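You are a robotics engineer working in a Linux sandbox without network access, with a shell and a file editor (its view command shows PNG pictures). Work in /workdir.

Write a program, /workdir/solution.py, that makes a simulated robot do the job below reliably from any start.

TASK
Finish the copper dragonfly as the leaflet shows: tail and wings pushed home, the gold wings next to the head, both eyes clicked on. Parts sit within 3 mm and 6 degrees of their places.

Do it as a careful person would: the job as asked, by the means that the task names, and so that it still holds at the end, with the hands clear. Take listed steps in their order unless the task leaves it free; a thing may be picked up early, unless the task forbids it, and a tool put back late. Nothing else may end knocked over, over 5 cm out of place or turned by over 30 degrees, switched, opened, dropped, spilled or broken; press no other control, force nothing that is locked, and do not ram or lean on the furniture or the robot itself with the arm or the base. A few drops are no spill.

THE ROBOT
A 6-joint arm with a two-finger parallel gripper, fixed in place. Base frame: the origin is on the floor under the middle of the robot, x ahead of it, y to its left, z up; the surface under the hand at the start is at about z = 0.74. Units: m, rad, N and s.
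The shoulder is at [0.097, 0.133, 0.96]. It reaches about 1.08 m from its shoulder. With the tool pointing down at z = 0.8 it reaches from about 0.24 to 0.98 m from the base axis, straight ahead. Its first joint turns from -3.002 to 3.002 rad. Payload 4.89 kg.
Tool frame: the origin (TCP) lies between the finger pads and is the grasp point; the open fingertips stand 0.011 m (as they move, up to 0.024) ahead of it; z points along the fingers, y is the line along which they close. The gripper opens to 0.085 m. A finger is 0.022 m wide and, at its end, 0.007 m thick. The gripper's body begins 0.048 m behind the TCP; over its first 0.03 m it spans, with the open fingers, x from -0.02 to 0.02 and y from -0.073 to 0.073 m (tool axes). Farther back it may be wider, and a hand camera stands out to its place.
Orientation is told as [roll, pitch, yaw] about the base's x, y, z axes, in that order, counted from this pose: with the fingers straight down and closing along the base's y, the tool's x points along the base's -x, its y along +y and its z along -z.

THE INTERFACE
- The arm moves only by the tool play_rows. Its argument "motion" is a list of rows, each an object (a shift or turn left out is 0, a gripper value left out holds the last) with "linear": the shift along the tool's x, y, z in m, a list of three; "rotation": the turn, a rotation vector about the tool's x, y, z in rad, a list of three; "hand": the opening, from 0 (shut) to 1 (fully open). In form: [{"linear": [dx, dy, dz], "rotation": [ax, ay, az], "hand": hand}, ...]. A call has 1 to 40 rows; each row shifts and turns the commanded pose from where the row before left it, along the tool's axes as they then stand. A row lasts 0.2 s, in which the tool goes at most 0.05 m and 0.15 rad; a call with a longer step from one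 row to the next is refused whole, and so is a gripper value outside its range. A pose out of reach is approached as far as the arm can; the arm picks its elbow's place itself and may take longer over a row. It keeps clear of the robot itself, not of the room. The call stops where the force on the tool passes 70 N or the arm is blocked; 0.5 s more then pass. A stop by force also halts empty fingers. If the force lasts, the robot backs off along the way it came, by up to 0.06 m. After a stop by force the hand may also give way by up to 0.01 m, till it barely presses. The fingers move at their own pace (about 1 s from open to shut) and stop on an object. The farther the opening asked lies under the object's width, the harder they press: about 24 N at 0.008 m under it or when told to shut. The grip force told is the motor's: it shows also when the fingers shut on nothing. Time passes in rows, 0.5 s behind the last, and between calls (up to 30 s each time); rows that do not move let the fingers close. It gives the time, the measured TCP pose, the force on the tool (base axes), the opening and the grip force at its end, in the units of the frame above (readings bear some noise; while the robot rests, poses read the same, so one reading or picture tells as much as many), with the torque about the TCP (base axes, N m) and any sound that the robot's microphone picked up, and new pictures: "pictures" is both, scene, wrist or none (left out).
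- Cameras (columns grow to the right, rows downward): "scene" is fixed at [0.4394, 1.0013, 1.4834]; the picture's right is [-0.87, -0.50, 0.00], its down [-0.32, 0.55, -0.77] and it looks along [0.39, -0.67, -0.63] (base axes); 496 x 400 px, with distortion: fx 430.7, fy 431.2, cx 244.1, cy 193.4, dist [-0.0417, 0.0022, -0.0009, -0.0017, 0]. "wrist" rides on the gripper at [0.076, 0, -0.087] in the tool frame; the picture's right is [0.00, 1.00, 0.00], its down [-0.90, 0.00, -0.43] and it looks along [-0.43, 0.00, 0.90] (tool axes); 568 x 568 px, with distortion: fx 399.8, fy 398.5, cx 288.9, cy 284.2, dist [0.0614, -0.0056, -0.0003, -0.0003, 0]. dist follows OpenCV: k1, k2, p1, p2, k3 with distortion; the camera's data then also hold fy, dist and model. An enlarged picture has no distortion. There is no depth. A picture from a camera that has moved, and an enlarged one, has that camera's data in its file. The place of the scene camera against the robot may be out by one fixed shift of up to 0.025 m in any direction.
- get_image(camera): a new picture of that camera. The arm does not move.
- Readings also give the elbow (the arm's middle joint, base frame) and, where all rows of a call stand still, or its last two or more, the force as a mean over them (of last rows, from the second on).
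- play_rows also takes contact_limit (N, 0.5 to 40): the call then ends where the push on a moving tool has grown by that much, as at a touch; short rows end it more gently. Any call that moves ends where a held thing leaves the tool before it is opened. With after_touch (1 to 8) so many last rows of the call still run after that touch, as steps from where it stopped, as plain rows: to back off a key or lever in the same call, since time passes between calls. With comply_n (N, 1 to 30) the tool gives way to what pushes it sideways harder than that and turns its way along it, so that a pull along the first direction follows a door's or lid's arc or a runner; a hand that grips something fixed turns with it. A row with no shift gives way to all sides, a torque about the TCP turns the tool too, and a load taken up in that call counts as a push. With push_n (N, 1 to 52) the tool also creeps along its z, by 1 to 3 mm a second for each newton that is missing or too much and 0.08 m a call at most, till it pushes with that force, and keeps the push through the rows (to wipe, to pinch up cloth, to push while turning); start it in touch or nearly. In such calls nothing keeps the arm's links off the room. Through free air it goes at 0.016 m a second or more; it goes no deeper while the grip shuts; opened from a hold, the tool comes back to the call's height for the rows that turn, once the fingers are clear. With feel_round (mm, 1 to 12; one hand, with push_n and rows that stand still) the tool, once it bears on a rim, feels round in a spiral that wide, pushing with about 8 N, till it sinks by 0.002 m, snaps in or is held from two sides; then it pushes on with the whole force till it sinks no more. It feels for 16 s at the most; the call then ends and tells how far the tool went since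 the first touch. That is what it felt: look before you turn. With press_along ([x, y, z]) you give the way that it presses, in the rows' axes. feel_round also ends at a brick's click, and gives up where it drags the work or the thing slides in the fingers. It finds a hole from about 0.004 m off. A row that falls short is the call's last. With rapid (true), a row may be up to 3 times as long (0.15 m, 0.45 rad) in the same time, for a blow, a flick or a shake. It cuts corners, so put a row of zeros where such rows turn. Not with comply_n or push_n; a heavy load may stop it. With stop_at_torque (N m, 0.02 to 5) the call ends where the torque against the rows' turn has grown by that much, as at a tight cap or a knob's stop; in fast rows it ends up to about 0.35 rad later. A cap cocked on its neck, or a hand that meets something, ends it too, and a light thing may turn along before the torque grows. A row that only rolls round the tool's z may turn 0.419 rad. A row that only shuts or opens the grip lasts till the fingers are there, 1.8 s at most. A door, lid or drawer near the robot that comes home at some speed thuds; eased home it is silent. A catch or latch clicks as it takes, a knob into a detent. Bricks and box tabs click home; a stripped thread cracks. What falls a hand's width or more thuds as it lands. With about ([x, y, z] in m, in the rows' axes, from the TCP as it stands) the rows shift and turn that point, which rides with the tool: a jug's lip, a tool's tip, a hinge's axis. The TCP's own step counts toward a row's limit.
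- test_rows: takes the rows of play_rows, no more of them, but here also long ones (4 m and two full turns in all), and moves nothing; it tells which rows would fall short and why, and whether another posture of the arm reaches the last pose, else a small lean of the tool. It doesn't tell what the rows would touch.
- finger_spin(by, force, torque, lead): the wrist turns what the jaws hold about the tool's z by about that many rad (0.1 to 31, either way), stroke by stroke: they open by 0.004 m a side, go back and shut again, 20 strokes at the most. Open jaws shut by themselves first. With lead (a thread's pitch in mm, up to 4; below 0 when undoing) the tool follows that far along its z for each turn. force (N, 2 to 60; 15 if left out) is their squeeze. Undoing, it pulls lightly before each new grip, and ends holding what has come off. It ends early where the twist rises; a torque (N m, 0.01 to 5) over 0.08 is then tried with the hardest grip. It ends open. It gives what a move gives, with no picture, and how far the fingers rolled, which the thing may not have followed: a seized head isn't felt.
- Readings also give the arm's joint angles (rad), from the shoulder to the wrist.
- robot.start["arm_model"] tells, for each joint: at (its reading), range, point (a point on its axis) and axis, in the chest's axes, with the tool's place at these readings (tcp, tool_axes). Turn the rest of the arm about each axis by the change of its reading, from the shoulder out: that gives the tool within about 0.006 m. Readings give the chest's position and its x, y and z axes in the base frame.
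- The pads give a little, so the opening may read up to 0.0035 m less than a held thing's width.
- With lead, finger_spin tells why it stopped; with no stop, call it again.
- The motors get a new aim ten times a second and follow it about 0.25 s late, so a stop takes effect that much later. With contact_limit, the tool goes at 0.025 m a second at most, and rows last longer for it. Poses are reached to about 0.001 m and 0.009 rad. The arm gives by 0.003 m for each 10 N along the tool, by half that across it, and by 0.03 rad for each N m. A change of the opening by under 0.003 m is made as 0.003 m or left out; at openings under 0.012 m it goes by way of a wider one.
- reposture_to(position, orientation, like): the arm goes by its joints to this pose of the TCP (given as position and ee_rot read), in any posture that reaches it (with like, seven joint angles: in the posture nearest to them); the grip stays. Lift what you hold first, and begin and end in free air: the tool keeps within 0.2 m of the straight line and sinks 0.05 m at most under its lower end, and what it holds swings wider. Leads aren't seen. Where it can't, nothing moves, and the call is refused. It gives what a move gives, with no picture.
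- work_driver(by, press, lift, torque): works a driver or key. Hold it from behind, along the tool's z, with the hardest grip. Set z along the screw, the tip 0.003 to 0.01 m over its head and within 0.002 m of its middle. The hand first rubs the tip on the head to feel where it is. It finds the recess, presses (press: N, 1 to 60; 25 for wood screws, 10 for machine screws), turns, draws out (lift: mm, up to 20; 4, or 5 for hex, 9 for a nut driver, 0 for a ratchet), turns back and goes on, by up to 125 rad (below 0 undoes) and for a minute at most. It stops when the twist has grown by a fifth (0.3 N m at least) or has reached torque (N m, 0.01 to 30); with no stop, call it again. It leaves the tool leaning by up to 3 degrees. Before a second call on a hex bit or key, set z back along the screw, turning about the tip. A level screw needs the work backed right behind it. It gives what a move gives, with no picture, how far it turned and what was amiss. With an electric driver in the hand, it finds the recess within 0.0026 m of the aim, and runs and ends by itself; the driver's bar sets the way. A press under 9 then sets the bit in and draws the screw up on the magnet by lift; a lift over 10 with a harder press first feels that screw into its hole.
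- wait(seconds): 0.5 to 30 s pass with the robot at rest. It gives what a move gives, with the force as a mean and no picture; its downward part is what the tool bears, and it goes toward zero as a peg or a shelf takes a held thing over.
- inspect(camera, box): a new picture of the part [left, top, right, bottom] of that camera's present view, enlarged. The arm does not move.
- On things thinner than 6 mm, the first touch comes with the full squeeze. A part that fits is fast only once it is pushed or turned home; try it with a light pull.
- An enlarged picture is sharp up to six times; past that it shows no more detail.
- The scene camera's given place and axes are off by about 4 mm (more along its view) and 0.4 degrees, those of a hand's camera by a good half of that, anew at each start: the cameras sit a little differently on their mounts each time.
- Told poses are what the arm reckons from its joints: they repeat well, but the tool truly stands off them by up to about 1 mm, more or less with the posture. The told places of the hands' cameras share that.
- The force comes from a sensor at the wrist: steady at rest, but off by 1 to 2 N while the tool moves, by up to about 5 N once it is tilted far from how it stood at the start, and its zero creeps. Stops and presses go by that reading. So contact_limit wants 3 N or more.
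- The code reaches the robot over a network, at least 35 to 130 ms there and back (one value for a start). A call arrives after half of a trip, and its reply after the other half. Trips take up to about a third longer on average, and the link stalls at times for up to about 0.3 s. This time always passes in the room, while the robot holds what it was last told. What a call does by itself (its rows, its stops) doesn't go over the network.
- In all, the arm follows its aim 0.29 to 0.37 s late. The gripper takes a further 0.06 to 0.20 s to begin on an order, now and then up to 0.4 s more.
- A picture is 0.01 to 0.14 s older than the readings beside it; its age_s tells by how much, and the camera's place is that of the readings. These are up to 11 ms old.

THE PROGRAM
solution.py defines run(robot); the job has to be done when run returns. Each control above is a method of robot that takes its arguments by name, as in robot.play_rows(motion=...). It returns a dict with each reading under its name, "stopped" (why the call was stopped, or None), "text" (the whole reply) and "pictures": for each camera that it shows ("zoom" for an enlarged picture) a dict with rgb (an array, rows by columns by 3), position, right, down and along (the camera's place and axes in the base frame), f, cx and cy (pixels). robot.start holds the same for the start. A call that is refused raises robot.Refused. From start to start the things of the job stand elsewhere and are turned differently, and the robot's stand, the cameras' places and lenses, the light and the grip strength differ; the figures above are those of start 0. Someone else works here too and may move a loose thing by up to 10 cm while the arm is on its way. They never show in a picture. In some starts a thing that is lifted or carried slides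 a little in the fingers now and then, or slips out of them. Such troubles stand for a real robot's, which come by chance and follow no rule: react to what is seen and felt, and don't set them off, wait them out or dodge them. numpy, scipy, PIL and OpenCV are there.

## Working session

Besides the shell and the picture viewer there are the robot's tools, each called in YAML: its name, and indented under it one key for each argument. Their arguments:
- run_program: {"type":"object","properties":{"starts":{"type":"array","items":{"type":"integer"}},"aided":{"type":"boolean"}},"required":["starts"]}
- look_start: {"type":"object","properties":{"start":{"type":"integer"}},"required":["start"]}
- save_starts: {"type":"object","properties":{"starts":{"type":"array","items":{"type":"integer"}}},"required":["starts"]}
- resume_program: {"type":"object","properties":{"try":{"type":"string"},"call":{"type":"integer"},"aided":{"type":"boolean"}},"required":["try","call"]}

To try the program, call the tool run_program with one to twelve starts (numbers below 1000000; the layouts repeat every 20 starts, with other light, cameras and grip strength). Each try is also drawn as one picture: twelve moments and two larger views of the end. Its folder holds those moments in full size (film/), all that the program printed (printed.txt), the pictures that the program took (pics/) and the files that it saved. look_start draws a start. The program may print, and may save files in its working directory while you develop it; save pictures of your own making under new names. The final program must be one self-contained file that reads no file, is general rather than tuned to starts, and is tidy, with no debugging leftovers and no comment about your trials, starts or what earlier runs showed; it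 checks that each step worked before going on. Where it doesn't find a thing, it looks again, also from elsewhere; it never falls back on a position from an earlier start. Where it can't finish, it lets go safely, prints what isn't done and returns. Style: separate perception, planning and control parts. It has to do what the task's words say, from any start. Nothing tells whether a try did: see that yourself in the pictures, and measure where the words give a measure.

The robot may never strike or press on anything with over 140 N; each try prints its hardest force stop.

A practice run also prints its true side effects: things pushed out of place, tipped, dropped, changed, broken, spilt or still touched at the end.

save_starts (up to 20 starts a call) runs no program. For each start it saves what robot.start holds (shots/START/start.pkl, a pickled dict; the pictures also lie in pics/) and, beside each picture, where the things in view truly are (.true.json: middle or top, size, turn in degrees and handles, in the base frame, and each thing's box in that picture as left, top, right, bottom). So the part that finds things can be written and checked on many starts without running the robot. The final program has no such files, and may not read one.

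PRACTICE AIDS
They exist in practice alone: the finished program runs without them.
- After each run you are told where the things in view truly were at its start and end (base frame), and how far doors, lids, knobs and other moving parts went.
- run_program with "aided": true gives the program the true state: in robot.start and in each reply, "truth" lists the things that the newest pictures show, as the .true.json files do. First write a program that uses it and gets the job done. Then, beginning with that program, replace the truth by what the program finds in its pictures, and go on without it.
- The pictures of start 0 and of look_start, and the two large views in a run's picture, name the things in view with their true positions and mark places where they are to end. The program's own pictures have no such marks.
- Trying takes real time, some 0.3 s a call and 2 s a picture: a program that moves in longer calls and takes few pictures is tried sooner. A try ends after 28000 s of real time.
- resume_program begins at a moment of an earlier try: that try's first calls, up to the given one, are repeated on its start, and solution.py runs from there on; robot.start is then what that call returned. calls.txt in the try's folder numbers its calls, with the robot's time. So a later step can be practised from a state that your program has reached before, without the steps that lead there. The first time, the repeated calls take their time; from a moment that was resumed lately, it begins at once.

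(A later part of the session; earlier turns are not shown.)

View /workdir/pics/m_scene.png

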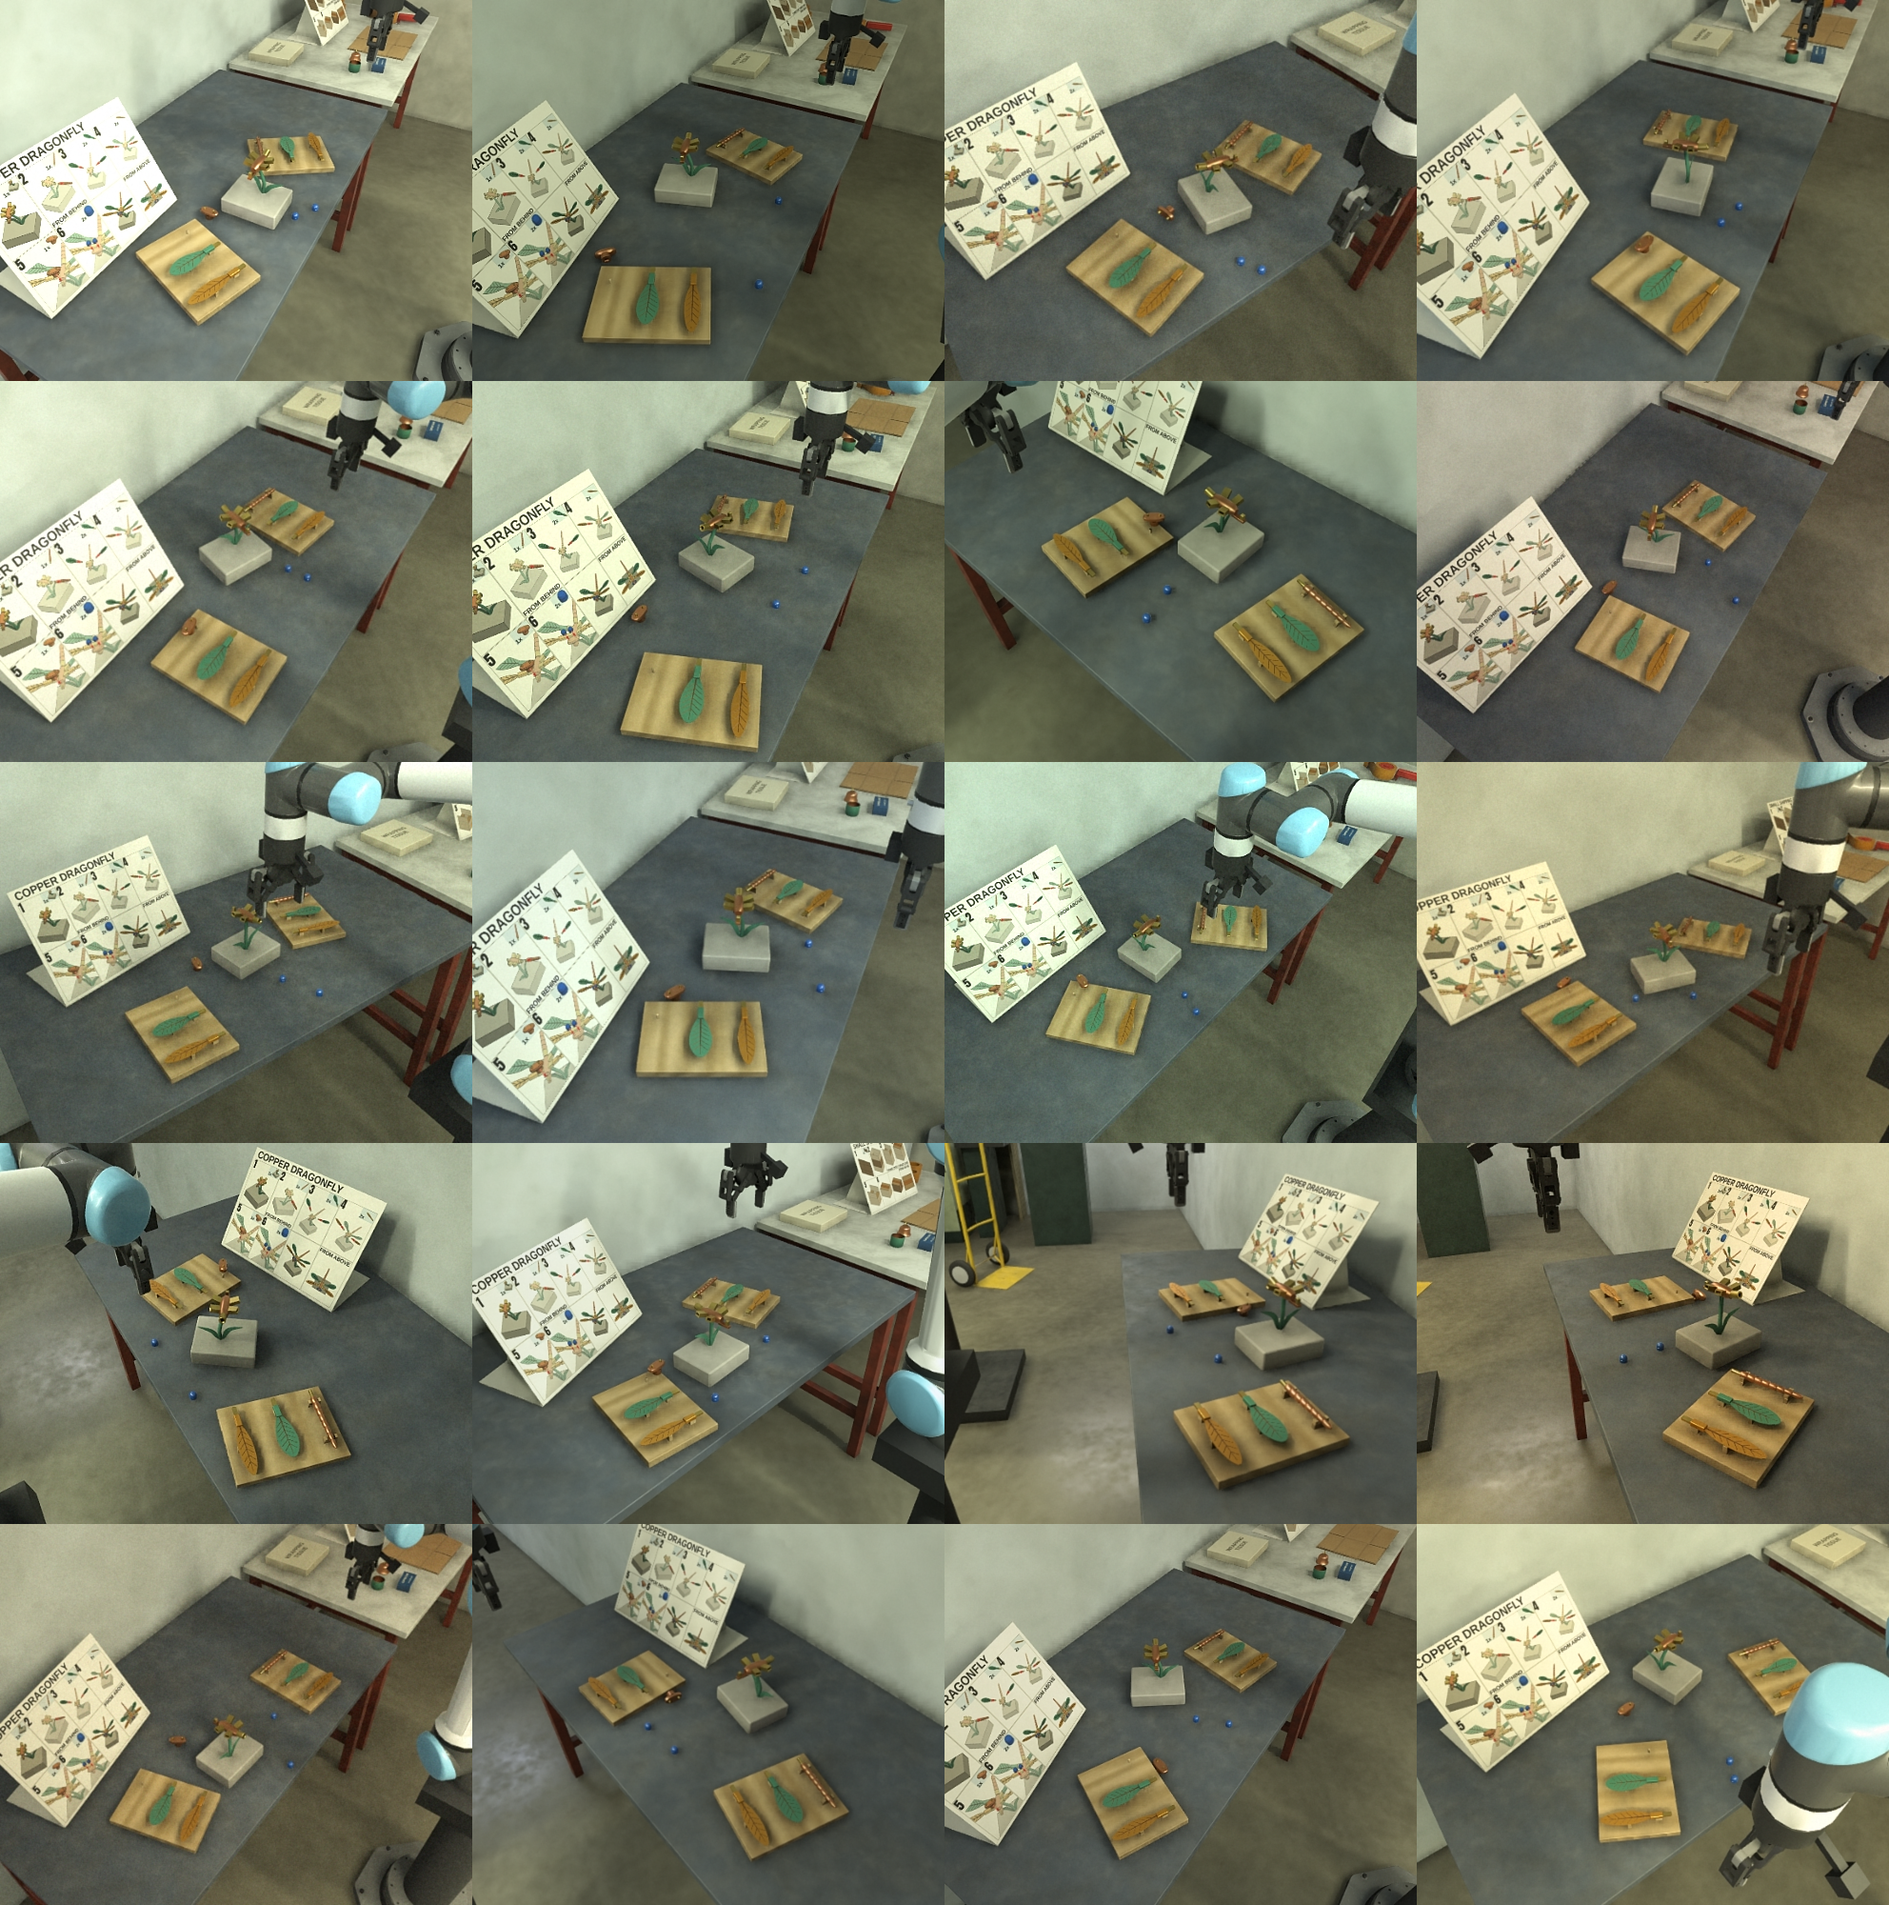

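```bash
mkdir -p /workdir/dev && cd /workdir && cat > dev/base.py <<'EOF'
import numpy as np, cv2, pickle, time, os
from scipy.spatial.transform import Rotation as Rot
R0=np.diag([-1.,1.,-1.])
CAM_T=np.array([0.076,0,-0.087])
CAM_R=np.array([[0,1,0],[-0.903,0,-0.4297],[-0.4297,0,0.903]]).T  # columns right, down, along in tool
def unit(v):
    v=np.asarray(v,float); return v/np.linalg.norm(v)
def Rz(a): return Rot.from_euler('z',a).as_matrix()
def Ry(a): return Rot.from_euler('y',a).as_matrix()
def Rx(a): return Rot.from_euler('x',a).as_matrix()
def down(yaw): return Rz(yaw)@R0
class Arm:
    def __init__(s,robot):
        s.r=robot; s.last=robot.start; s.n=0; s.truth=robot.start.get('truth')
        s.take(robot.start)
    def take(s,rep):
        if 'position' in rep:
            s.last=rep
            s.p=np.array(rep['position']); s.R=Rot.from_euler('xyz',rep['ee_rot']).as_matrix()@R0
        if rep.get('truth'): s.truth=rep['truth']
        return rep
    def rows(s,p0,R0_,p,R,step=0.045,turn=0.14,hand=None):
        rv=Rot.from_matrix(R0_.T@R).as_rotvec()
        n=max(1,int(np.ceil(max(np.linalg.norm(p-p0)/step,np.linalg.norm(rv)/turn))))
        out=[];Rc=R0_
        for i in range(n):
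            row={'linear':(Rc.T@(p-p0)/n).tolist(),'rotation':(rv/n).tolist()}
            if hand is not None: row['hand']=hand
            out.append(row); Rc=Rc@Rot.from_rotvec(rv/n).as_matrix()
        return out
    def move(s,p,R=None,step=0.045,hand=None,**kw):
        p=np.array(p,float)
        R=s.R if R is None else R
        rows=s.rows(s.p,s.R,p,R,step,hand=hand)
        for i in range(0,len(rows),40):
            rep=s.take(s.r.play_rows(motion=rows[i:i+40],**kw))
            if rep['stopped']: print('STOP',rep['stopped']); break
        return rep
    def hand(s,h):
        return s.take(s.r.play_rows(motion=[{'hand':h}]))
    def save(s,name,rep):
        pickle.dump({'rep':rep,'p':s.p,'R':s.R},open(name+'.pkl','wb'))
    def shot(s,name,cam='wrist'):
        rep=s.take(s.r.get_image(camera=cam)); s.save(name,rep); return rep['pictures'][cam]
    def zoom(s,name,box,cam='wrist'):
        rep=s.take(s.r.inspect(camera=cam,box=[int(b) for b in box])); s.save(name,rep); return rep['pictures']['zoom']
    def px(s,P):
        c=CAM_R.T@(s.R.T@(np.array(P)-s.p)-CAM_T)
        x=c[:2]/c[2]; r2=x@x
        return x*(1+0.06*r2)*399.8+[286,284],c[2]
    def zoom_at(s,name,P,size):
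        u,d=s.px(P); h=max(size/2/d*400,20)
        return s.zoom(name,np.clip([u[0]-h,u[1]-h,u[0]+h,u[1]+h],0,568))
def look_pose(target,az,el,dist,up=0.12):
    """camera looks at target heading az, el below horizontal; target sits `up` rad above picture centre"""
    d=np.array([np.cos(az)*np.cos(el),np.sin(az)*np.cos(el),-np.sin(el)])
    e=el-up
    along=np.array([np.cos(az)*np.cos(e),np.sin(az)*np.cos(e),-np.sin(e)])
    right=np.array([-np.sin(az),np.cos(az),0])
    dn=np.cross(along,right)
    R=np.c_[right,dn,along]@CAM_R.T
    u,_,vt=np.linalg.svd(R);R=u@vt
    return np.array(target)-d*dist-R@CAM_T,R
EOF
cat > dev/e1.py <<'EOF'
def run(robot):
    print(os.getcwd(), os.listdir('.'))
    a=Arm(robot)
    print(robot.start.get('truth'))
    z=a.zoom('leaf_s',[0,95,190,335],'scene'); print({k:(v if k!='rgb' else v.shape) for k,v in z.items()})
    z=a.zoom('body_s',[235,140,305,210],'scene'); print({k:(v if k!='rgb' else v.shape) for k,v in z.items()})
    L=[1.03,0.52,0.86]
    p,R=look_pose(L,0.35,0.55,0.42)
    rep=a.move(p,R); print(rep['text'],p, Rot.from_matrix(R@R0.T).as_euler('xyz'))
    w=a.shot('leaf'); print({k:(v if k!='rgb' else v.shape) for k,v in w.items()})
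    print(a.last['text'])
    for i,b in enumerate([[80,100,290,310],[280,100,490,310],[80,200,290,410],[280,200,490,410]]):
        a.zoom('leaf%d'%i,b)
    B=np.array([0.787,0.286,0.88])
    for i,(az,el) in enumerate([(0,1.5),(0,0.8),(1.2,0.8),(-1.2,0.8),(-2.4,0.9)]):
        p,R=look_pose(B,az,el,0.2)
        a.move(a.p*[1,1,0]+[0,0,1.05]); a.move([p[0],p[1],1.05],R); rep=a.move(p,R); print(p,a.p)
        a.shot('body%d'%i); z=a.zoom_at('bodyz%d'%i,B,0.11)
        print({k:(v if k!='rgb' else v.shape) for k,v in z.items()})
    print(a.truth)
EOF
cat dev/base.py dev/e1.py > solution.py
```

```text
(no output)
```

run_program:
  starts: [0]
  aided: true

```text
start 0: the program ran to its end; ended at 30 s after 33 calls; force stops 0; side effects: none; picture: runs/003_start0/film.png
truly, at the start (base frame, m): dragonfly body middle [0.787, 0.286, 0.817], turned -178.0 degrees; narrow gold wing middle [0.734, 0.567, 0.774], turned 71.0 degrees; narrow gold wing middle [0.74, -0.013, 0.774], turned -55.0 degrees; broad green wing middle [0.812, 0.532, 0.774], turned 71.0 degrees; broad green wing middle [0.806, 0.042, 0.774], turned -55.0 degrees; jointed tail middle [0.877, 0.088, 0.774], turned -55.0 degrees; dragonfly head middle [0.874, 0.38, 0.754], turned -180.0 degrees; bead eye middle [0.684, 0.275, 0.748], turned 151.0 degrees; bead eye middle [0.651, 0.22, 0.748], turned 22.0 degrees; tail board middle [0.805, 0.038, 0.757], turned -55.0 degrees
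truly, at the end (base frame, m): dragonfly body middle [0.787, 0.286, 0.817], turned -178.0 degrees; narrow gold wing middle [0.734, 0.567, 0.774], turned 71.0 degrees; narrow gold wing middle [0.74, -0.013, 0.774], turned -55.0 degrees; broad green wing middle [0.812, 0.532, 0.774], turned 71.0 degrees; broad green wing middle [0.806, 0.042, 0.774], turned -55.0 degrees; jointed tail middle [0.877, 0.088, 0.774], turned -55.0 degrees; dragonfly head middle [0.874, 0.38, 0.754], turned -180.0 degrees; bead eye middle [0.684, 0.275, 0.748], turned 151.0 degrees; bead eye middle [0.651, 0.22, 0.748], turned 22.0 degrees; head board middle [0.81, 0.535, 0.756], turned -109.0 degrees; tail board middle [0.805, 0.038, 0.757], turned -55.0 degrees; dragonfly leaflet middle [1.082, 0.578, 0.873], turned -91.0 degrees
]), 'along': array([ 0.281 ,  0.7244, -0.6294]), 'f': 1032.0, 'cx': 295.0, 'cy': 405.6, 'age_s': 0.049, 'rgb': (568, 568, 3)}
[0.77496329 0.31696023 0.97783372] [0.7754 0.3164 0.9781]
{'position': array([0.7361, 0.4166, 1.0234]), 'right': array([ 9.308e-01,  3.656e-01, -6.000e-04]), 'down': array([ 0.2283, -0.5799,  0.7821]), 'along': array([ 0.2856, -0.7281, -0.6233]), 'f': 1023.1, 'cx': 293.6, 'cy': 414.7, 'age_s': 0.023, 'rgb': (568, 568, 3)}
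[0.80417    0.30172797 0.9806612 ] [0.7925 0.3052 1.031 ]
{'position': array([0.834 , 0.4   , 1.0848]), 'right': array([ 0.9085, -0.4177,  0.0169]), 'down': array([-0.296 , -0.6142,  0.7315]), 'along': array([-0.2952, -0.6695, -0.6816]), 'f': 1187.3, 'cx': 292.4, 'cy': 626.1, 'age_s': 0.044, 'rgb': (568, 568, 3)}
[{'name': 'dragonfly body', 'centre': [0.787, 0.286, 0.817], 'size': [0.15, 0.12, 0.155], 'yaw': -178.0, 'tilt': 0, 'foot_top_z': [0.74, 0.895]}, {'name': 'narrow gold wing', 'centre': [0.734, 0.567, 0.774], 'size': [0.15, 0.031, 0.009], 'yaw': 71.0, 'tilt': 0, 'foot_top_z': [0.769, 0.778]}, {'name': 'narrow gold wing', 'centre': [0.74, -0.013, 0.774], 'size': [0.15, 0.031, 0.009], 'yaw': -55.0, 'tilt': 0, 'foot_top_z': [0.769, 0.778]}, {'name': 'broad green wing', 'centre': [0.812, 0.532, 0.774], 'size': [0.135, 0.041, 0.009], 'yaw': 71.0, 'tilt': 0, 'foot_top_z': [0.769, 0.778]}, {'name': 'broad green wing', 'centre': [0.806, 0.042, 0.774], 'size': [0.135, 0.041, 0.009], 'yaw': -55.0, 'tilt': 0, 'foot_top_z': [0.769, 0.778]}, {'name': 'jointed tail', 'centre': [0.877, 0.088, 0.774], 'size': [0.14, 0.015, 0.015], 'yaw': -55.0, 'tilt': 0, 'foot_top_z': [0.766, 0.781]}, {'name': 'dragonfly head', 'centre': [0.874, 0.38, 0.754], 'size': [0.05, 0.024, 0.029], 'yaw': -180.0, 'tilt': 0, 'foot_top_z': [0.74, 0.769]}, {'name': 'bead eye', 'centre': [0.684, 0.275, 0.748], 'size': [0.017, 0.017, 0.016], 'yaw': 151.0, 'tilt': 0, 'foot_top_z': [0.74, 0.756]}, {'name': 'bead eye', 'centre': [0.651, 0.22, 0.748], 'size': [0.017, 0.017, 0.016], 'yaw': 22.0, 'tilt': 0, 'foot_top_z': [0.74, 0.756]}, {'name': 'head board', 'centre': [0.81, 0.535, 0.756], 'size': [0.17, 0.235, 0.033], 'yaw': -109.0, 'tilt': 0, 'foot_top_z': [0.74, 0.773]}, {'name': 'tail board', 'centre': [0.805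, 0.038, 0.757], 'size': [0.17, 0.235, 0.035], 'yaw': -55.0, 'tilt': 0, 'foot_top_z': [0.74, 0.775]}, {'name': 'dragonfly leaflet', 'centre': [1.082, 0.578, 0.873], 'size': [0.42, 0.193, 0.265], 'yaw': -91.0, 'tilt': 0, 'foot_top_z': [0.74, 1.005]}]
```

```bash
cd /workdir/runs/003_start0 && ls . pics film; cut -c1-600 printed.txt | head -60; cat calls.txt
```

```text
.:
body0.pkl
body1.pkl
body2.pkl
body3.pkl
body4.pkl
body_s.pkl
bodyz0.pkl
bodyz1.pkl
bodyz2.pkl
bodyz3.pkl
bodyz4.pkl
calls.txt
film
film.png
leaf.pkl
leaf0.pkl
leaf1.pkl
leaf2.pkl
leaf3.pkl
leaf_s.pkl
pics
printed.txt
solution.py

film:
00_0s.png
01_5s.png
02_5s.png
03_12s.png
04_12s.png
05_17s.png
06_17s.png
07_24s.png
08_24s.png
09_30s.png
10_30s.png
11_30s.png

pics:
000_scene.json
000_scene.png
000_wrist.json
000_wrist.png
001_zoom.json
001_zoom.png
002_zoom.json
002_zoom.png
004_wrist.json
004_wrist.png
005_zoom.json
005_zoom.png
006_zoom.json
006_zoom.png
007_zoom.json
007_zoom.png
008_zoom.json
008_zoom.png
013_wrist.json
013_wrist.png
014_zoom.json
014_zoom.png
019_wrist.json
019_wrist.png
020_zoom.json
020_zoom.png
025_wrist.json
025_wrist.png
026_zoom.json
026_zoom.png
031_wrist.json
031_wrist.png
032_zoom.json
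032_zoom.png
037_wrist.json
037_wrist.png
038_zoom.json
038_zoom.png
/workdir/runs/003_start0 ['.link', 'solution.py', 'printed.txt', 'pics']
[{'name': 'dragonfly body', 'centre': [0.787, 0.286, 0.817], 'size': [0.15, 0.12, 0.155], 'yaw': -178.0, 'tilt': 0, 'foot_top_z': [0.74, 0.895]}, {'name': 'narrow gold wing', 'centre': [0.734, 0.567, 0.774], 'size': [0.15, 0.031, 0.009], 'yaw': 71.0, 'tilt': 0, 'foot_top_z': [0.769, 0.778]}, {'name': 'narrow gold wing', 'centre': [0.74, -0.013, 0.774], 'size': [0.15, 0.031, 0.009], 'yaw': -55.0, 'tilt': 0, 'foot_top_z': [0.769, 0.778]}, {'name': 'broad green wing', 'centre': [0.812, 0.532, 0.774], 'size': [0.135, 0.041, 0.009], 'yaw': 71.0, 'tilt': 0, 'foot_top_z': [0.769, 0.778]}, {'name': 'b
{'position': array([0.4394, 1.0013, 1.4834]), 'right': array([-0.8666, -0.499 ,  0.    ]), 'down': array([-0.316 ,  0.5487, -0.774 ]), 'along': array([ 0.3863, -0.6708, -0.6331]), 'f': 697.5, 'cx': 435.5, 'cy': 161.0, 'age_s': 0.103, 'rgb': (394, 496, 3)}
{'position': array([0.4394, 1.0013, 1.4834]), 'right': array([-0.8666, -0.499 ,  0.    ]), 'down': array([-0.316 ,  0.5487, -0.774 ]), 'along': array([ 0.3863, -0.6708, -0.6331]), 'f': 2422.8, 'cx': 102.0, 'cy': 300.6, 'age_s': 0.099, 'rgb': (394, 496, 3)}
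time: 3.4
position: [0.8, 0.4373, 1.0608]
ee_rot: [0.002, -0.694, 0.347]
wrist_force: [-1.5, 1.9, 0.1]
wrist_torque: [-0.22, -0.18, -0.2]
finger_gap: 0.0852
grasp_force: 0.1
joint angles: [0.382, 0.618, 0.0, 1.274, 2.587, 1.592, 0.026]
elbow: [0.2857, 0.0989, 1.306]
joints allow a turn about the tool's z of: [2.967, -2.967]
chest position: [-0.0002, -0.0001, 0.96]
chest axes: [[1.0, 0.0001, 0.0], [-0.0001, 1.0, 0.0], [0.0, 0.0, 1.0]] [0.80084479 0.43635182 1.06156529] [-1.38777878e-16 -6.96647968e-01  3.50000000e-01]
{'position': array([0.6931, 0.3993, 1.0797]), 'right': array([-0.3423,  0.9395,  0.0016]), 'down': array([0.3922, 0.1414, 0.909 ]), 'along': array([ 0.8538,  0.3119, -0.4169]), 'f': 399.8, 'cx': 288.9, 'cy': 284.2, 'fy': 398.5, 'dist': array([ 0.0614, -0.0056, -0.0003, -0.0003,  0.    ]), 'model': 'radial', 'age_s': 0.028, 'rgb': (568, 568, 3)}
time: 3.4
position: [0.8, 0.4373, 1.0608]
ee_rot: [0.002, -0.694, 0.347]
wrist_force: [-1.5, 1.9, 0.1]
wrist_torque: [-0.22, -0.18, -0.2]
finger_gap: 0.0852
grasp_force: 0.1
joint angles: [0.382, 0.618, 0.0, 1.274, 2.587, 1.592, 0.026]
elbow: [0.2857, 0.0989, 1.306]
joints allow a turn about the tool's z of: [2.967, -2.967]
chest position: [-0.0002, -0.0001, 0.96]
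chest axes: [[1.0, 0.0001, 0.0], [-0.0001, 1.0, 0.0], [0.0, 0.0, 1.0]]
[0.82461988 0.286      0.97622681] [0.8238 0.2857 0.9759]
{'position': array([0.7725, 0.2864, 1.0797]), 'right': array([9.0e-04, 1.0e+00, 6.6e-03]), 'down': array([ 0.9821, -0.0021,  0.1881]), 'along': array([ 0.1881,  0.0063, -0.9821]), 'f': 1028.6, 'cx': 293.8, 'cy': 402.7, 'age_s': 0.037, 'rgb': (568, 568, 3)}
[0.75378226 0.286      0.97783372] [0.7538 0.2863 0.9786]
{'position': array([0.6475, 0.2882, 1.0251]), 'right': array([ 2.7e-03,  1.0e+00, -1.0e-04]), 'down': array([ 0.6295, -0.0016,  0.777 ]), 'along': array([ 0.777 , -0.0021, -0.6295]), 'f': 1032.0, 'cx': 292.4, 'cy': 410.7, 'age_s': 0.029, 'rgb': (568, 568, 3)}
[0.77496329 0.25503977 0.97783372] [0.7749 0.2547 0.9777]
{'position': array([0.736 , 0.1575, 1.0238]), 'right': array([-0.9303,  0.3666,  0.0066]), 'down': array([0.2356, 0.5838, 0.777 ]), 'along': array([ 0.281 ,  0.7244, -0.6294]), 'f': 1032.0, 'cx': 295.0, 'cy': 405.6, 'age_s': 0.049, 'rgb': (568, 568, 3)}
[0.77496329 0.31696023 0.97783372] [0.7754 0.3164 0.9781]
{'position': array([0.7361, 0.4166, 1.0234]), 'right': array([ 9.308e-01,  3.656e-01, -6.000e-04]), 'down': array([ 0.2283, -0.5799,  0.7821]), 'along': array([ 0.2856, -0.7281, -0.6233]), 'f': 1023.1, 'cx': 293.6, 'cy': 414.7, 'age_s': 0.023, 'rgb': (568, 568, 3)}
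[0.80417    0.30172797 0.9806612 ] [0.7925 0.3052 1.031 ]
{'position': array([0.834 , 0.4   , 1.0848]), 'right': array([ 0.9085, -0.4177,  0.0169]), 'down': array([-0.296 , -0.6142,  0.7315]), 'along': array([-0.2952, -0.6695, -0.6816]), 'f': 1187.3, 'cx': 292.4, 'cy': 626.1, 'age_s': 0.044, 'rgb': (568, 568, 3)}
[{'name': 'dragonfly body', 'centre': [0.787, 0.286, 0.817], 'size': [0.15, 0.12, 0.155], 'yaw': -178.0, 'tilt': 0, 'foot_top_z': [0.74, 0.895]}, {'name': 'narrow gold wing', 'centre': [0.734, 0.567, 0.774], 'size': [0.15, 0.031, 0.009], 'yaw': 71.0, 'tilt': 0, 'foot_top_z': [0.769, 0.778]}, {'name': 'narrow gold wing', 'centre': [0.74, -0.013, 0.774], 'size': [0.15, 0.031, 0.009], 'yaw': -55.0, 'tilt': 0, 'foot_top_z': [0.769, 0.778]}, {'name': 'broad green wing', 'centre': [0.812, 0.532, 0.774], 'size': [0.135, 0.041, 0.009], 'yaw': 71.0, 'tilt': 0, 'foot_top_z': [0.769, 0.778]}, {'name': 'b
1 0.1 s inspect
2 0.2 s inspect
3 3.4 s play_rows
4 3.5 s get_image
5 3.7 s inspect
6 3.8 s inspect
7 4.0 s inspect
8 4.1 s inspect
9 5.1 s play_rows
10 7.5 s play_rows
11 8.8 s play_rows
12 8.9 s get_image
13 9.0 s inspect
14 10.0 s play_rows
15 12.0 s play_rows
16 13.2 s play_rows
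17 13.3 s get_image
18 13.4 s inspect
19 14.6 s play_rows
20 17.2 s play_rows
21 18.4 s play_rows
22 18.5 s get_image
23 18.7 s inspect
24 19.9 s play_rows
25 24.2 s play_rows
26 25.4 s play_rows
27 25.5 s get_image
28 25.7 s inspect
29 26.9 s play_rows
30 28.9 s play_rows
31 30.1 s play_rows
32 30.2 s get_image
33 30.4 s inspect
```

View /workdir/runs/003_start0/film.png

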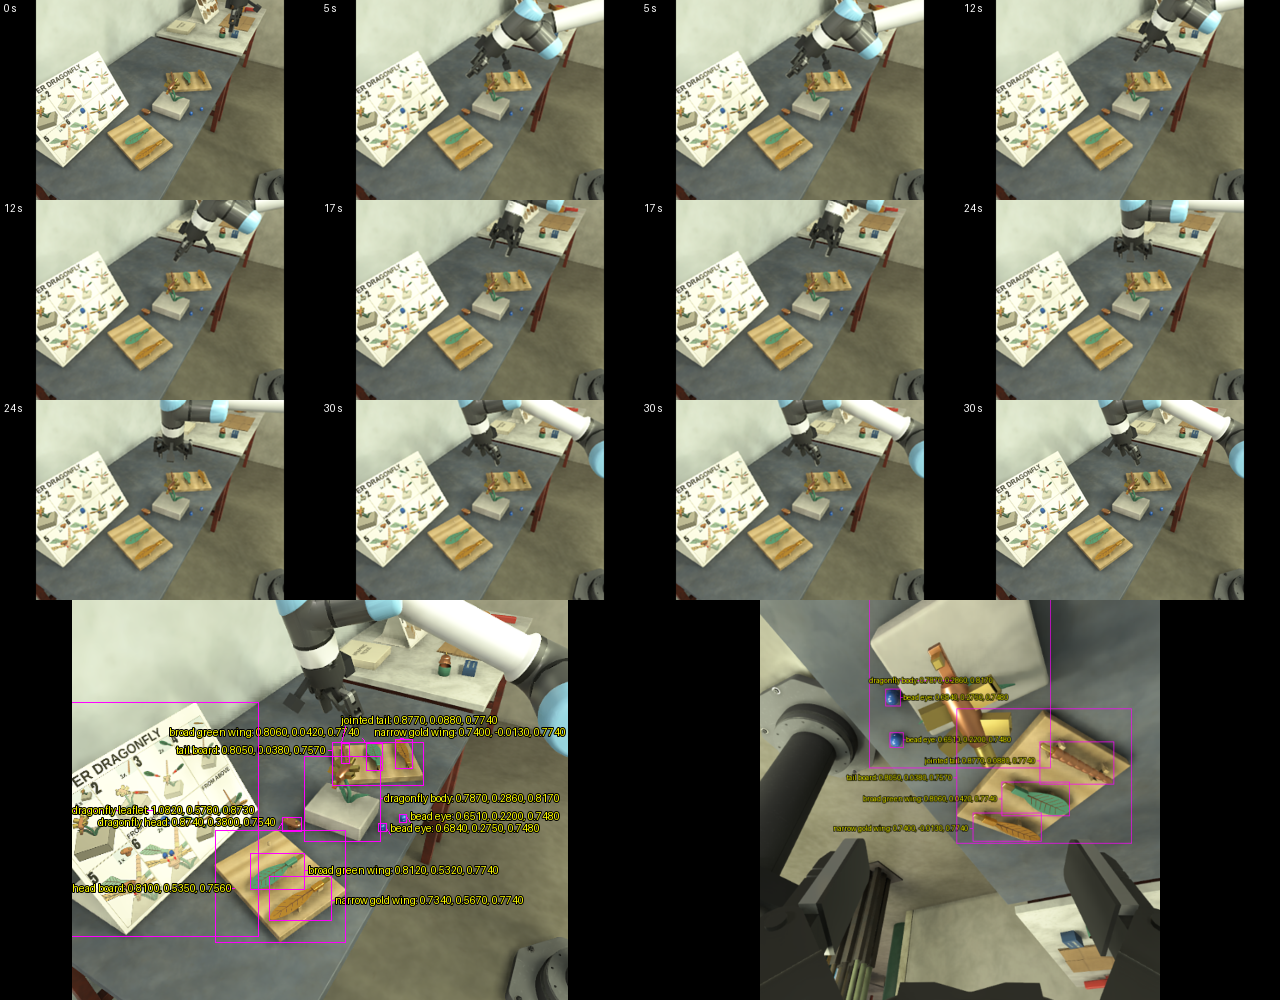

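```bash
cd /workdir && cat > dev/mont.py <<'EOF'
import sys,cv2,numpy as np
out=sys.argv[1]; nc=int(sys.argv[2]); fs=sys.argv[3:]
sz=568
if fs[0].isdigit(): sz=int(fs[0]); fs=fs[1:]
ims=[]
for f in fs:
    im=cv2.imread(f); s=sz/max(im.shape[:2]); im=cv2.resize(im,None,fx=s,fy=s,interpolation=cv2.INTER_AREA if s<1 else cv2.INTER_CUBIC)
    c=np.zeros((sz,sz,3),np.uint8); c[:im.shape[0],:im.shape[1]]=im[:sz,:sz]
    cv2.putText(c,'/'.join(f.split('/')[-3:]).replace('pics/','').replace('.png','')[-34:],(3,12),0,0.4,(0,0,255),1); ims.append(c)
while len(ims)%nc: ims.append(np.zeros((sz,sz,3),np.uint8))
cv2.imwrite(out,np.vstack([np.hstack(ims[i:i+nc]) for i in range(0,len(ims),nc)]))
EOF
P=runs/003_start0/pics; python3 dev/mont.py pics/a.png 3 $P/004_wrist.png $P/00[5-8]_zoom.png $P/001_zoom.png;  python3 dev/mont.py pics/b.png 3 $P/013_wrist.png $P/0{14,20,26,32,38}_zoom.png
```

```text
(no output)
```

View /workdir/pics/a.png

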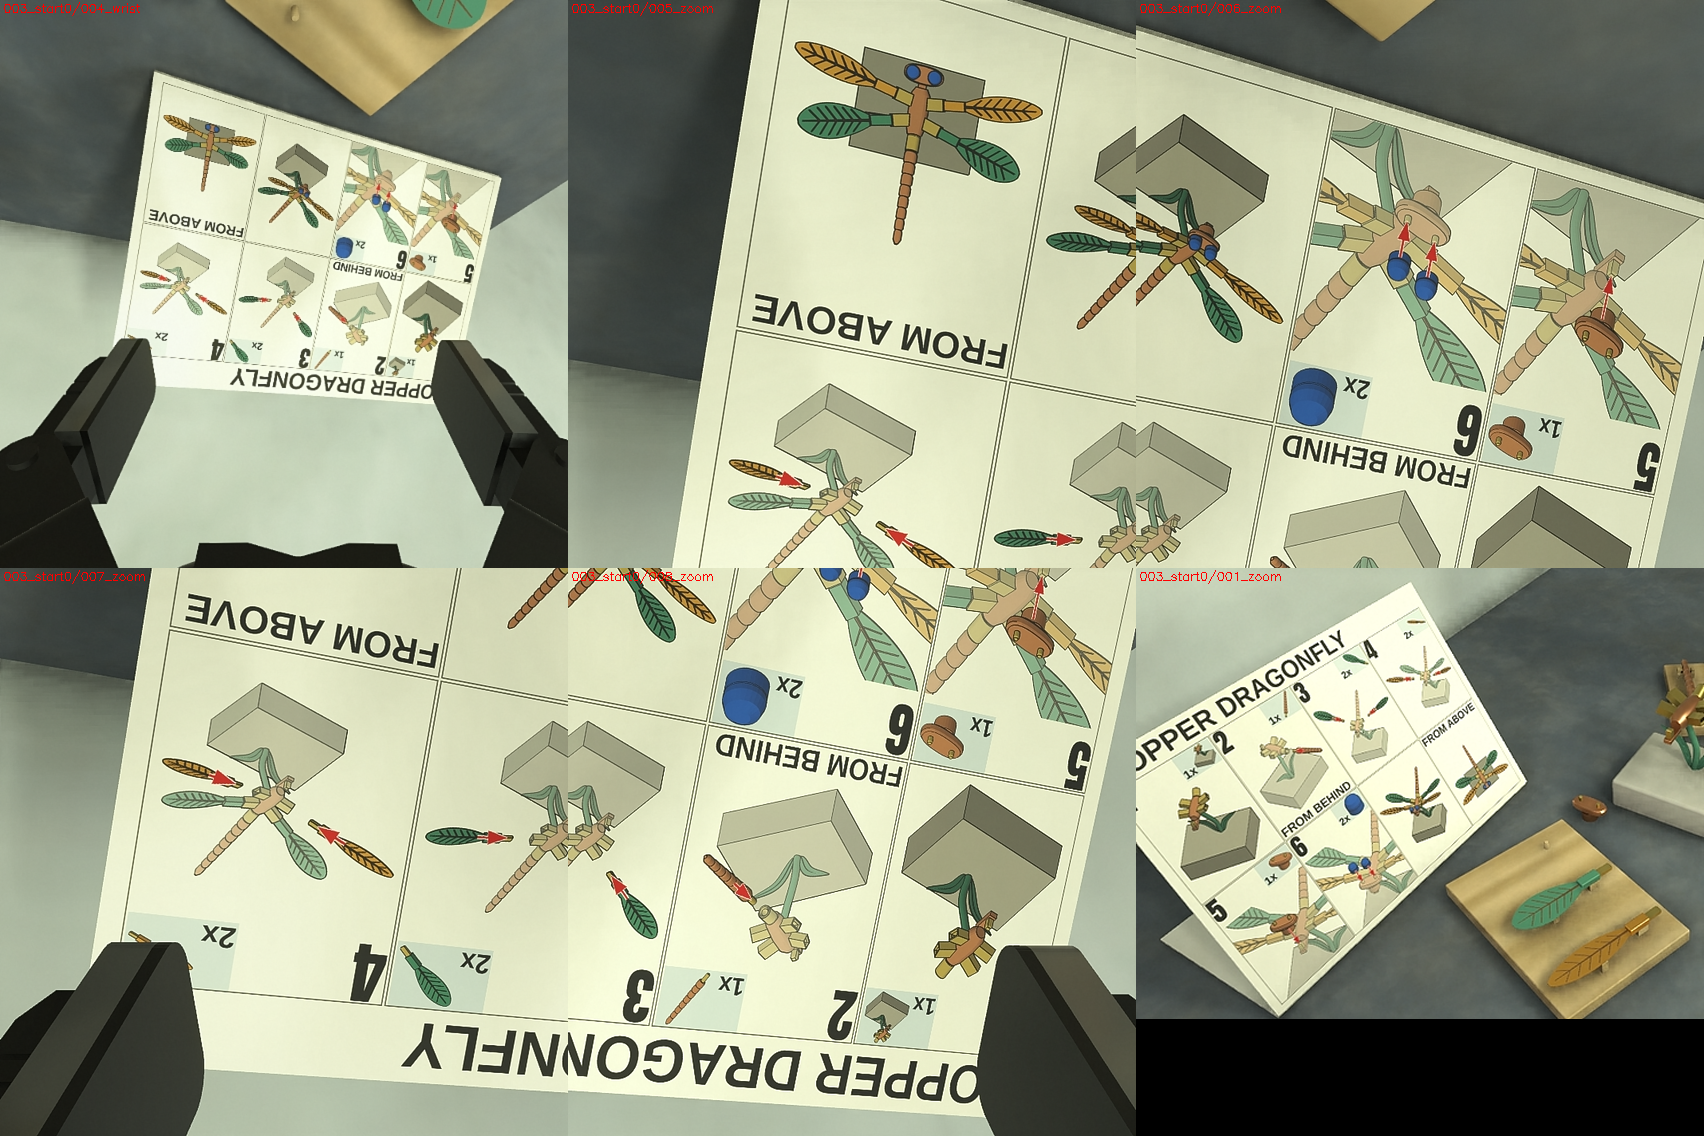

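View /workdir/pics/b.png

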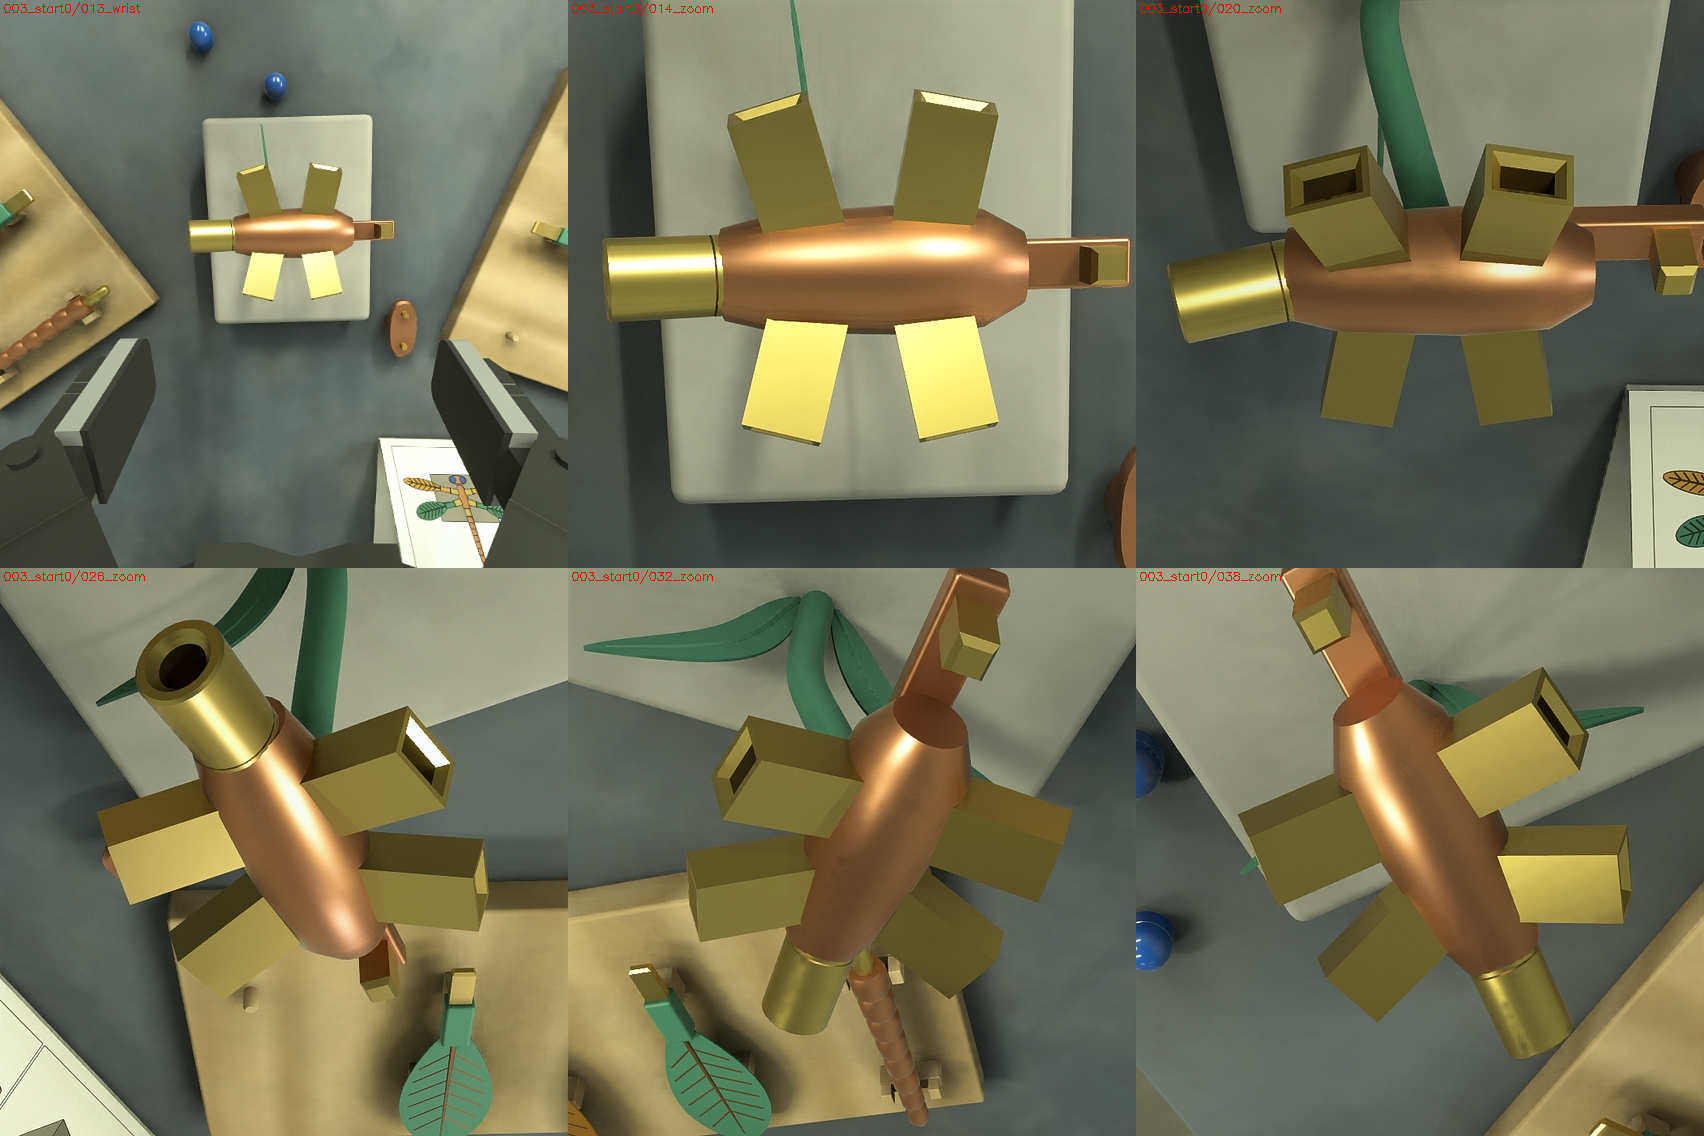

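```bash
cd /workdir && cat > dev/e2.py <<'EOF'
def run(robot):
    a=Arm(robot)
    T={}
    for t in a.truth: T.setdefault(t['name'],[]).append(t)
    def view(name,P,az,el,d,size,full=False):
        p,R=look_pose(P,az,el,d)
        a.move(a.p*[1,1,0]+[0,0,1.02]); a.move([p[0],p[1],1.02],R); rep=a.move(p,R)
        print(name,np.round((a.p-p)*1000,1),np.round(Rot.from_matrix(a.R@R.T).as_rotvec(),4))
        if full: a.shot(name+'f')
        a.zoom_at(name,P,size)
    def pt(t,dx=0): 
        y=np.radians(t['yaw']); return np.array(t['centre'])+dx*np.array([np.cos(y),np.sin(y),0])
    H=T['dragonfly head'][0]
    if H['tilt']>0:
        for i,(az,el) in enumerate([(0,1.5),(0.2,0.9),(1.7,0.9),(-1.3,0.9),(-1.3,0.55),(-0.6,0.55),(2.6,1.1),(-2.2,1.1)]):
            view('head%d'%i,pt(H),az,el,0.3 if az>1 else 0.24,0.065)
        return
    B=pt(T['dragonfly body'][0]);B[2]=0.875
    for i,(az,el) in enumerate([(0,1.5),(0,0.2),(0.7,0.4),(1.57,0.35),(1.57,1.2),(2.8,1.15),(-0.7,0.4),(-1.4,0.35),(-1.57,1.2),(-2.4,1.15)]):
        view('body%d'%i,B,az,el,0.2,0.115,full=i in(0,1,3))
    for k,nm in enumerate(['narrow gold wing','broad green wing','jointed tail']):
        t=T[nm][-1]; L=t['size'][0]
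        view('w%d_all'%k,pt(t),0.6,1.5,0.25,0.17)
        view('w%d_side'%k,pt(t),0.6,0.5,0.25,0.17)
        for i,(az,el) in enumerate([(0.6,1.5),(0.6,0.5),(-0.2,0.6)]):
            view('w%d_%d'%(k,i),pt(t,-L/2+0.025),az,el,0.22,0.065)
    for i,(az,el) in enumerate([(0,1.5),(-0.6,0.6),(-1.3,0.5)]):
        view('head%d'%i,pt(H),az,el,0.3 if el>1 else 0.25,0.065)
    for i,(az,el) in enumerate([(0,1.5),(0,0.6),(0,0.25)]):
        view('eye%d'%i,pt(T['bead eye'][1]),az,el,0.2,0.04)
    a.move([0.6,0.1,1.0],down(0))
    for k in range(6):
        a.move([0.6,0.1,1.0],down(0)); print('corr',a.p,a.last['ee_rot'])
    for k in range(3):
        a.take(robot.play_rows(motion=[{}])); print('null',a.p,a.last['ee_rot'])
    for k in range(8):
        a.take(robot.play_rows(motion=[{'linear':[0.0003,0,0]}])); print('step',a.p,a.last['ee_rot'],a.last['wrist_force'])
    for k in range(6):
        a.take(robot.play_rows(motion=[{'linear':[0.03*(-1)**k,0,0]}])); print('big',a.p,a.last['ee_rot'],a.last['wrist_force'])
    for h in [0.5,0.3,0.18,0]:
        a.hand(h); print(h,a.last['finger_gap'],a.last['grasp_force']); a.shot('hand%d'%(h*100))
    print(robot.test_rows(motion=[{'linear':[-0.6,0,0]}]))
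    print(robot.test_rows(motion=[{'linear':[-0.1,0,0]}]))
    print(robot.test_rows(motion=[{'rotation':[0,0,3.1]},{'rotation':[0,0,0.5]}]))
EOF
cat dev/base.py dev/e2.py > solution.py
```

```text
(no output)
```

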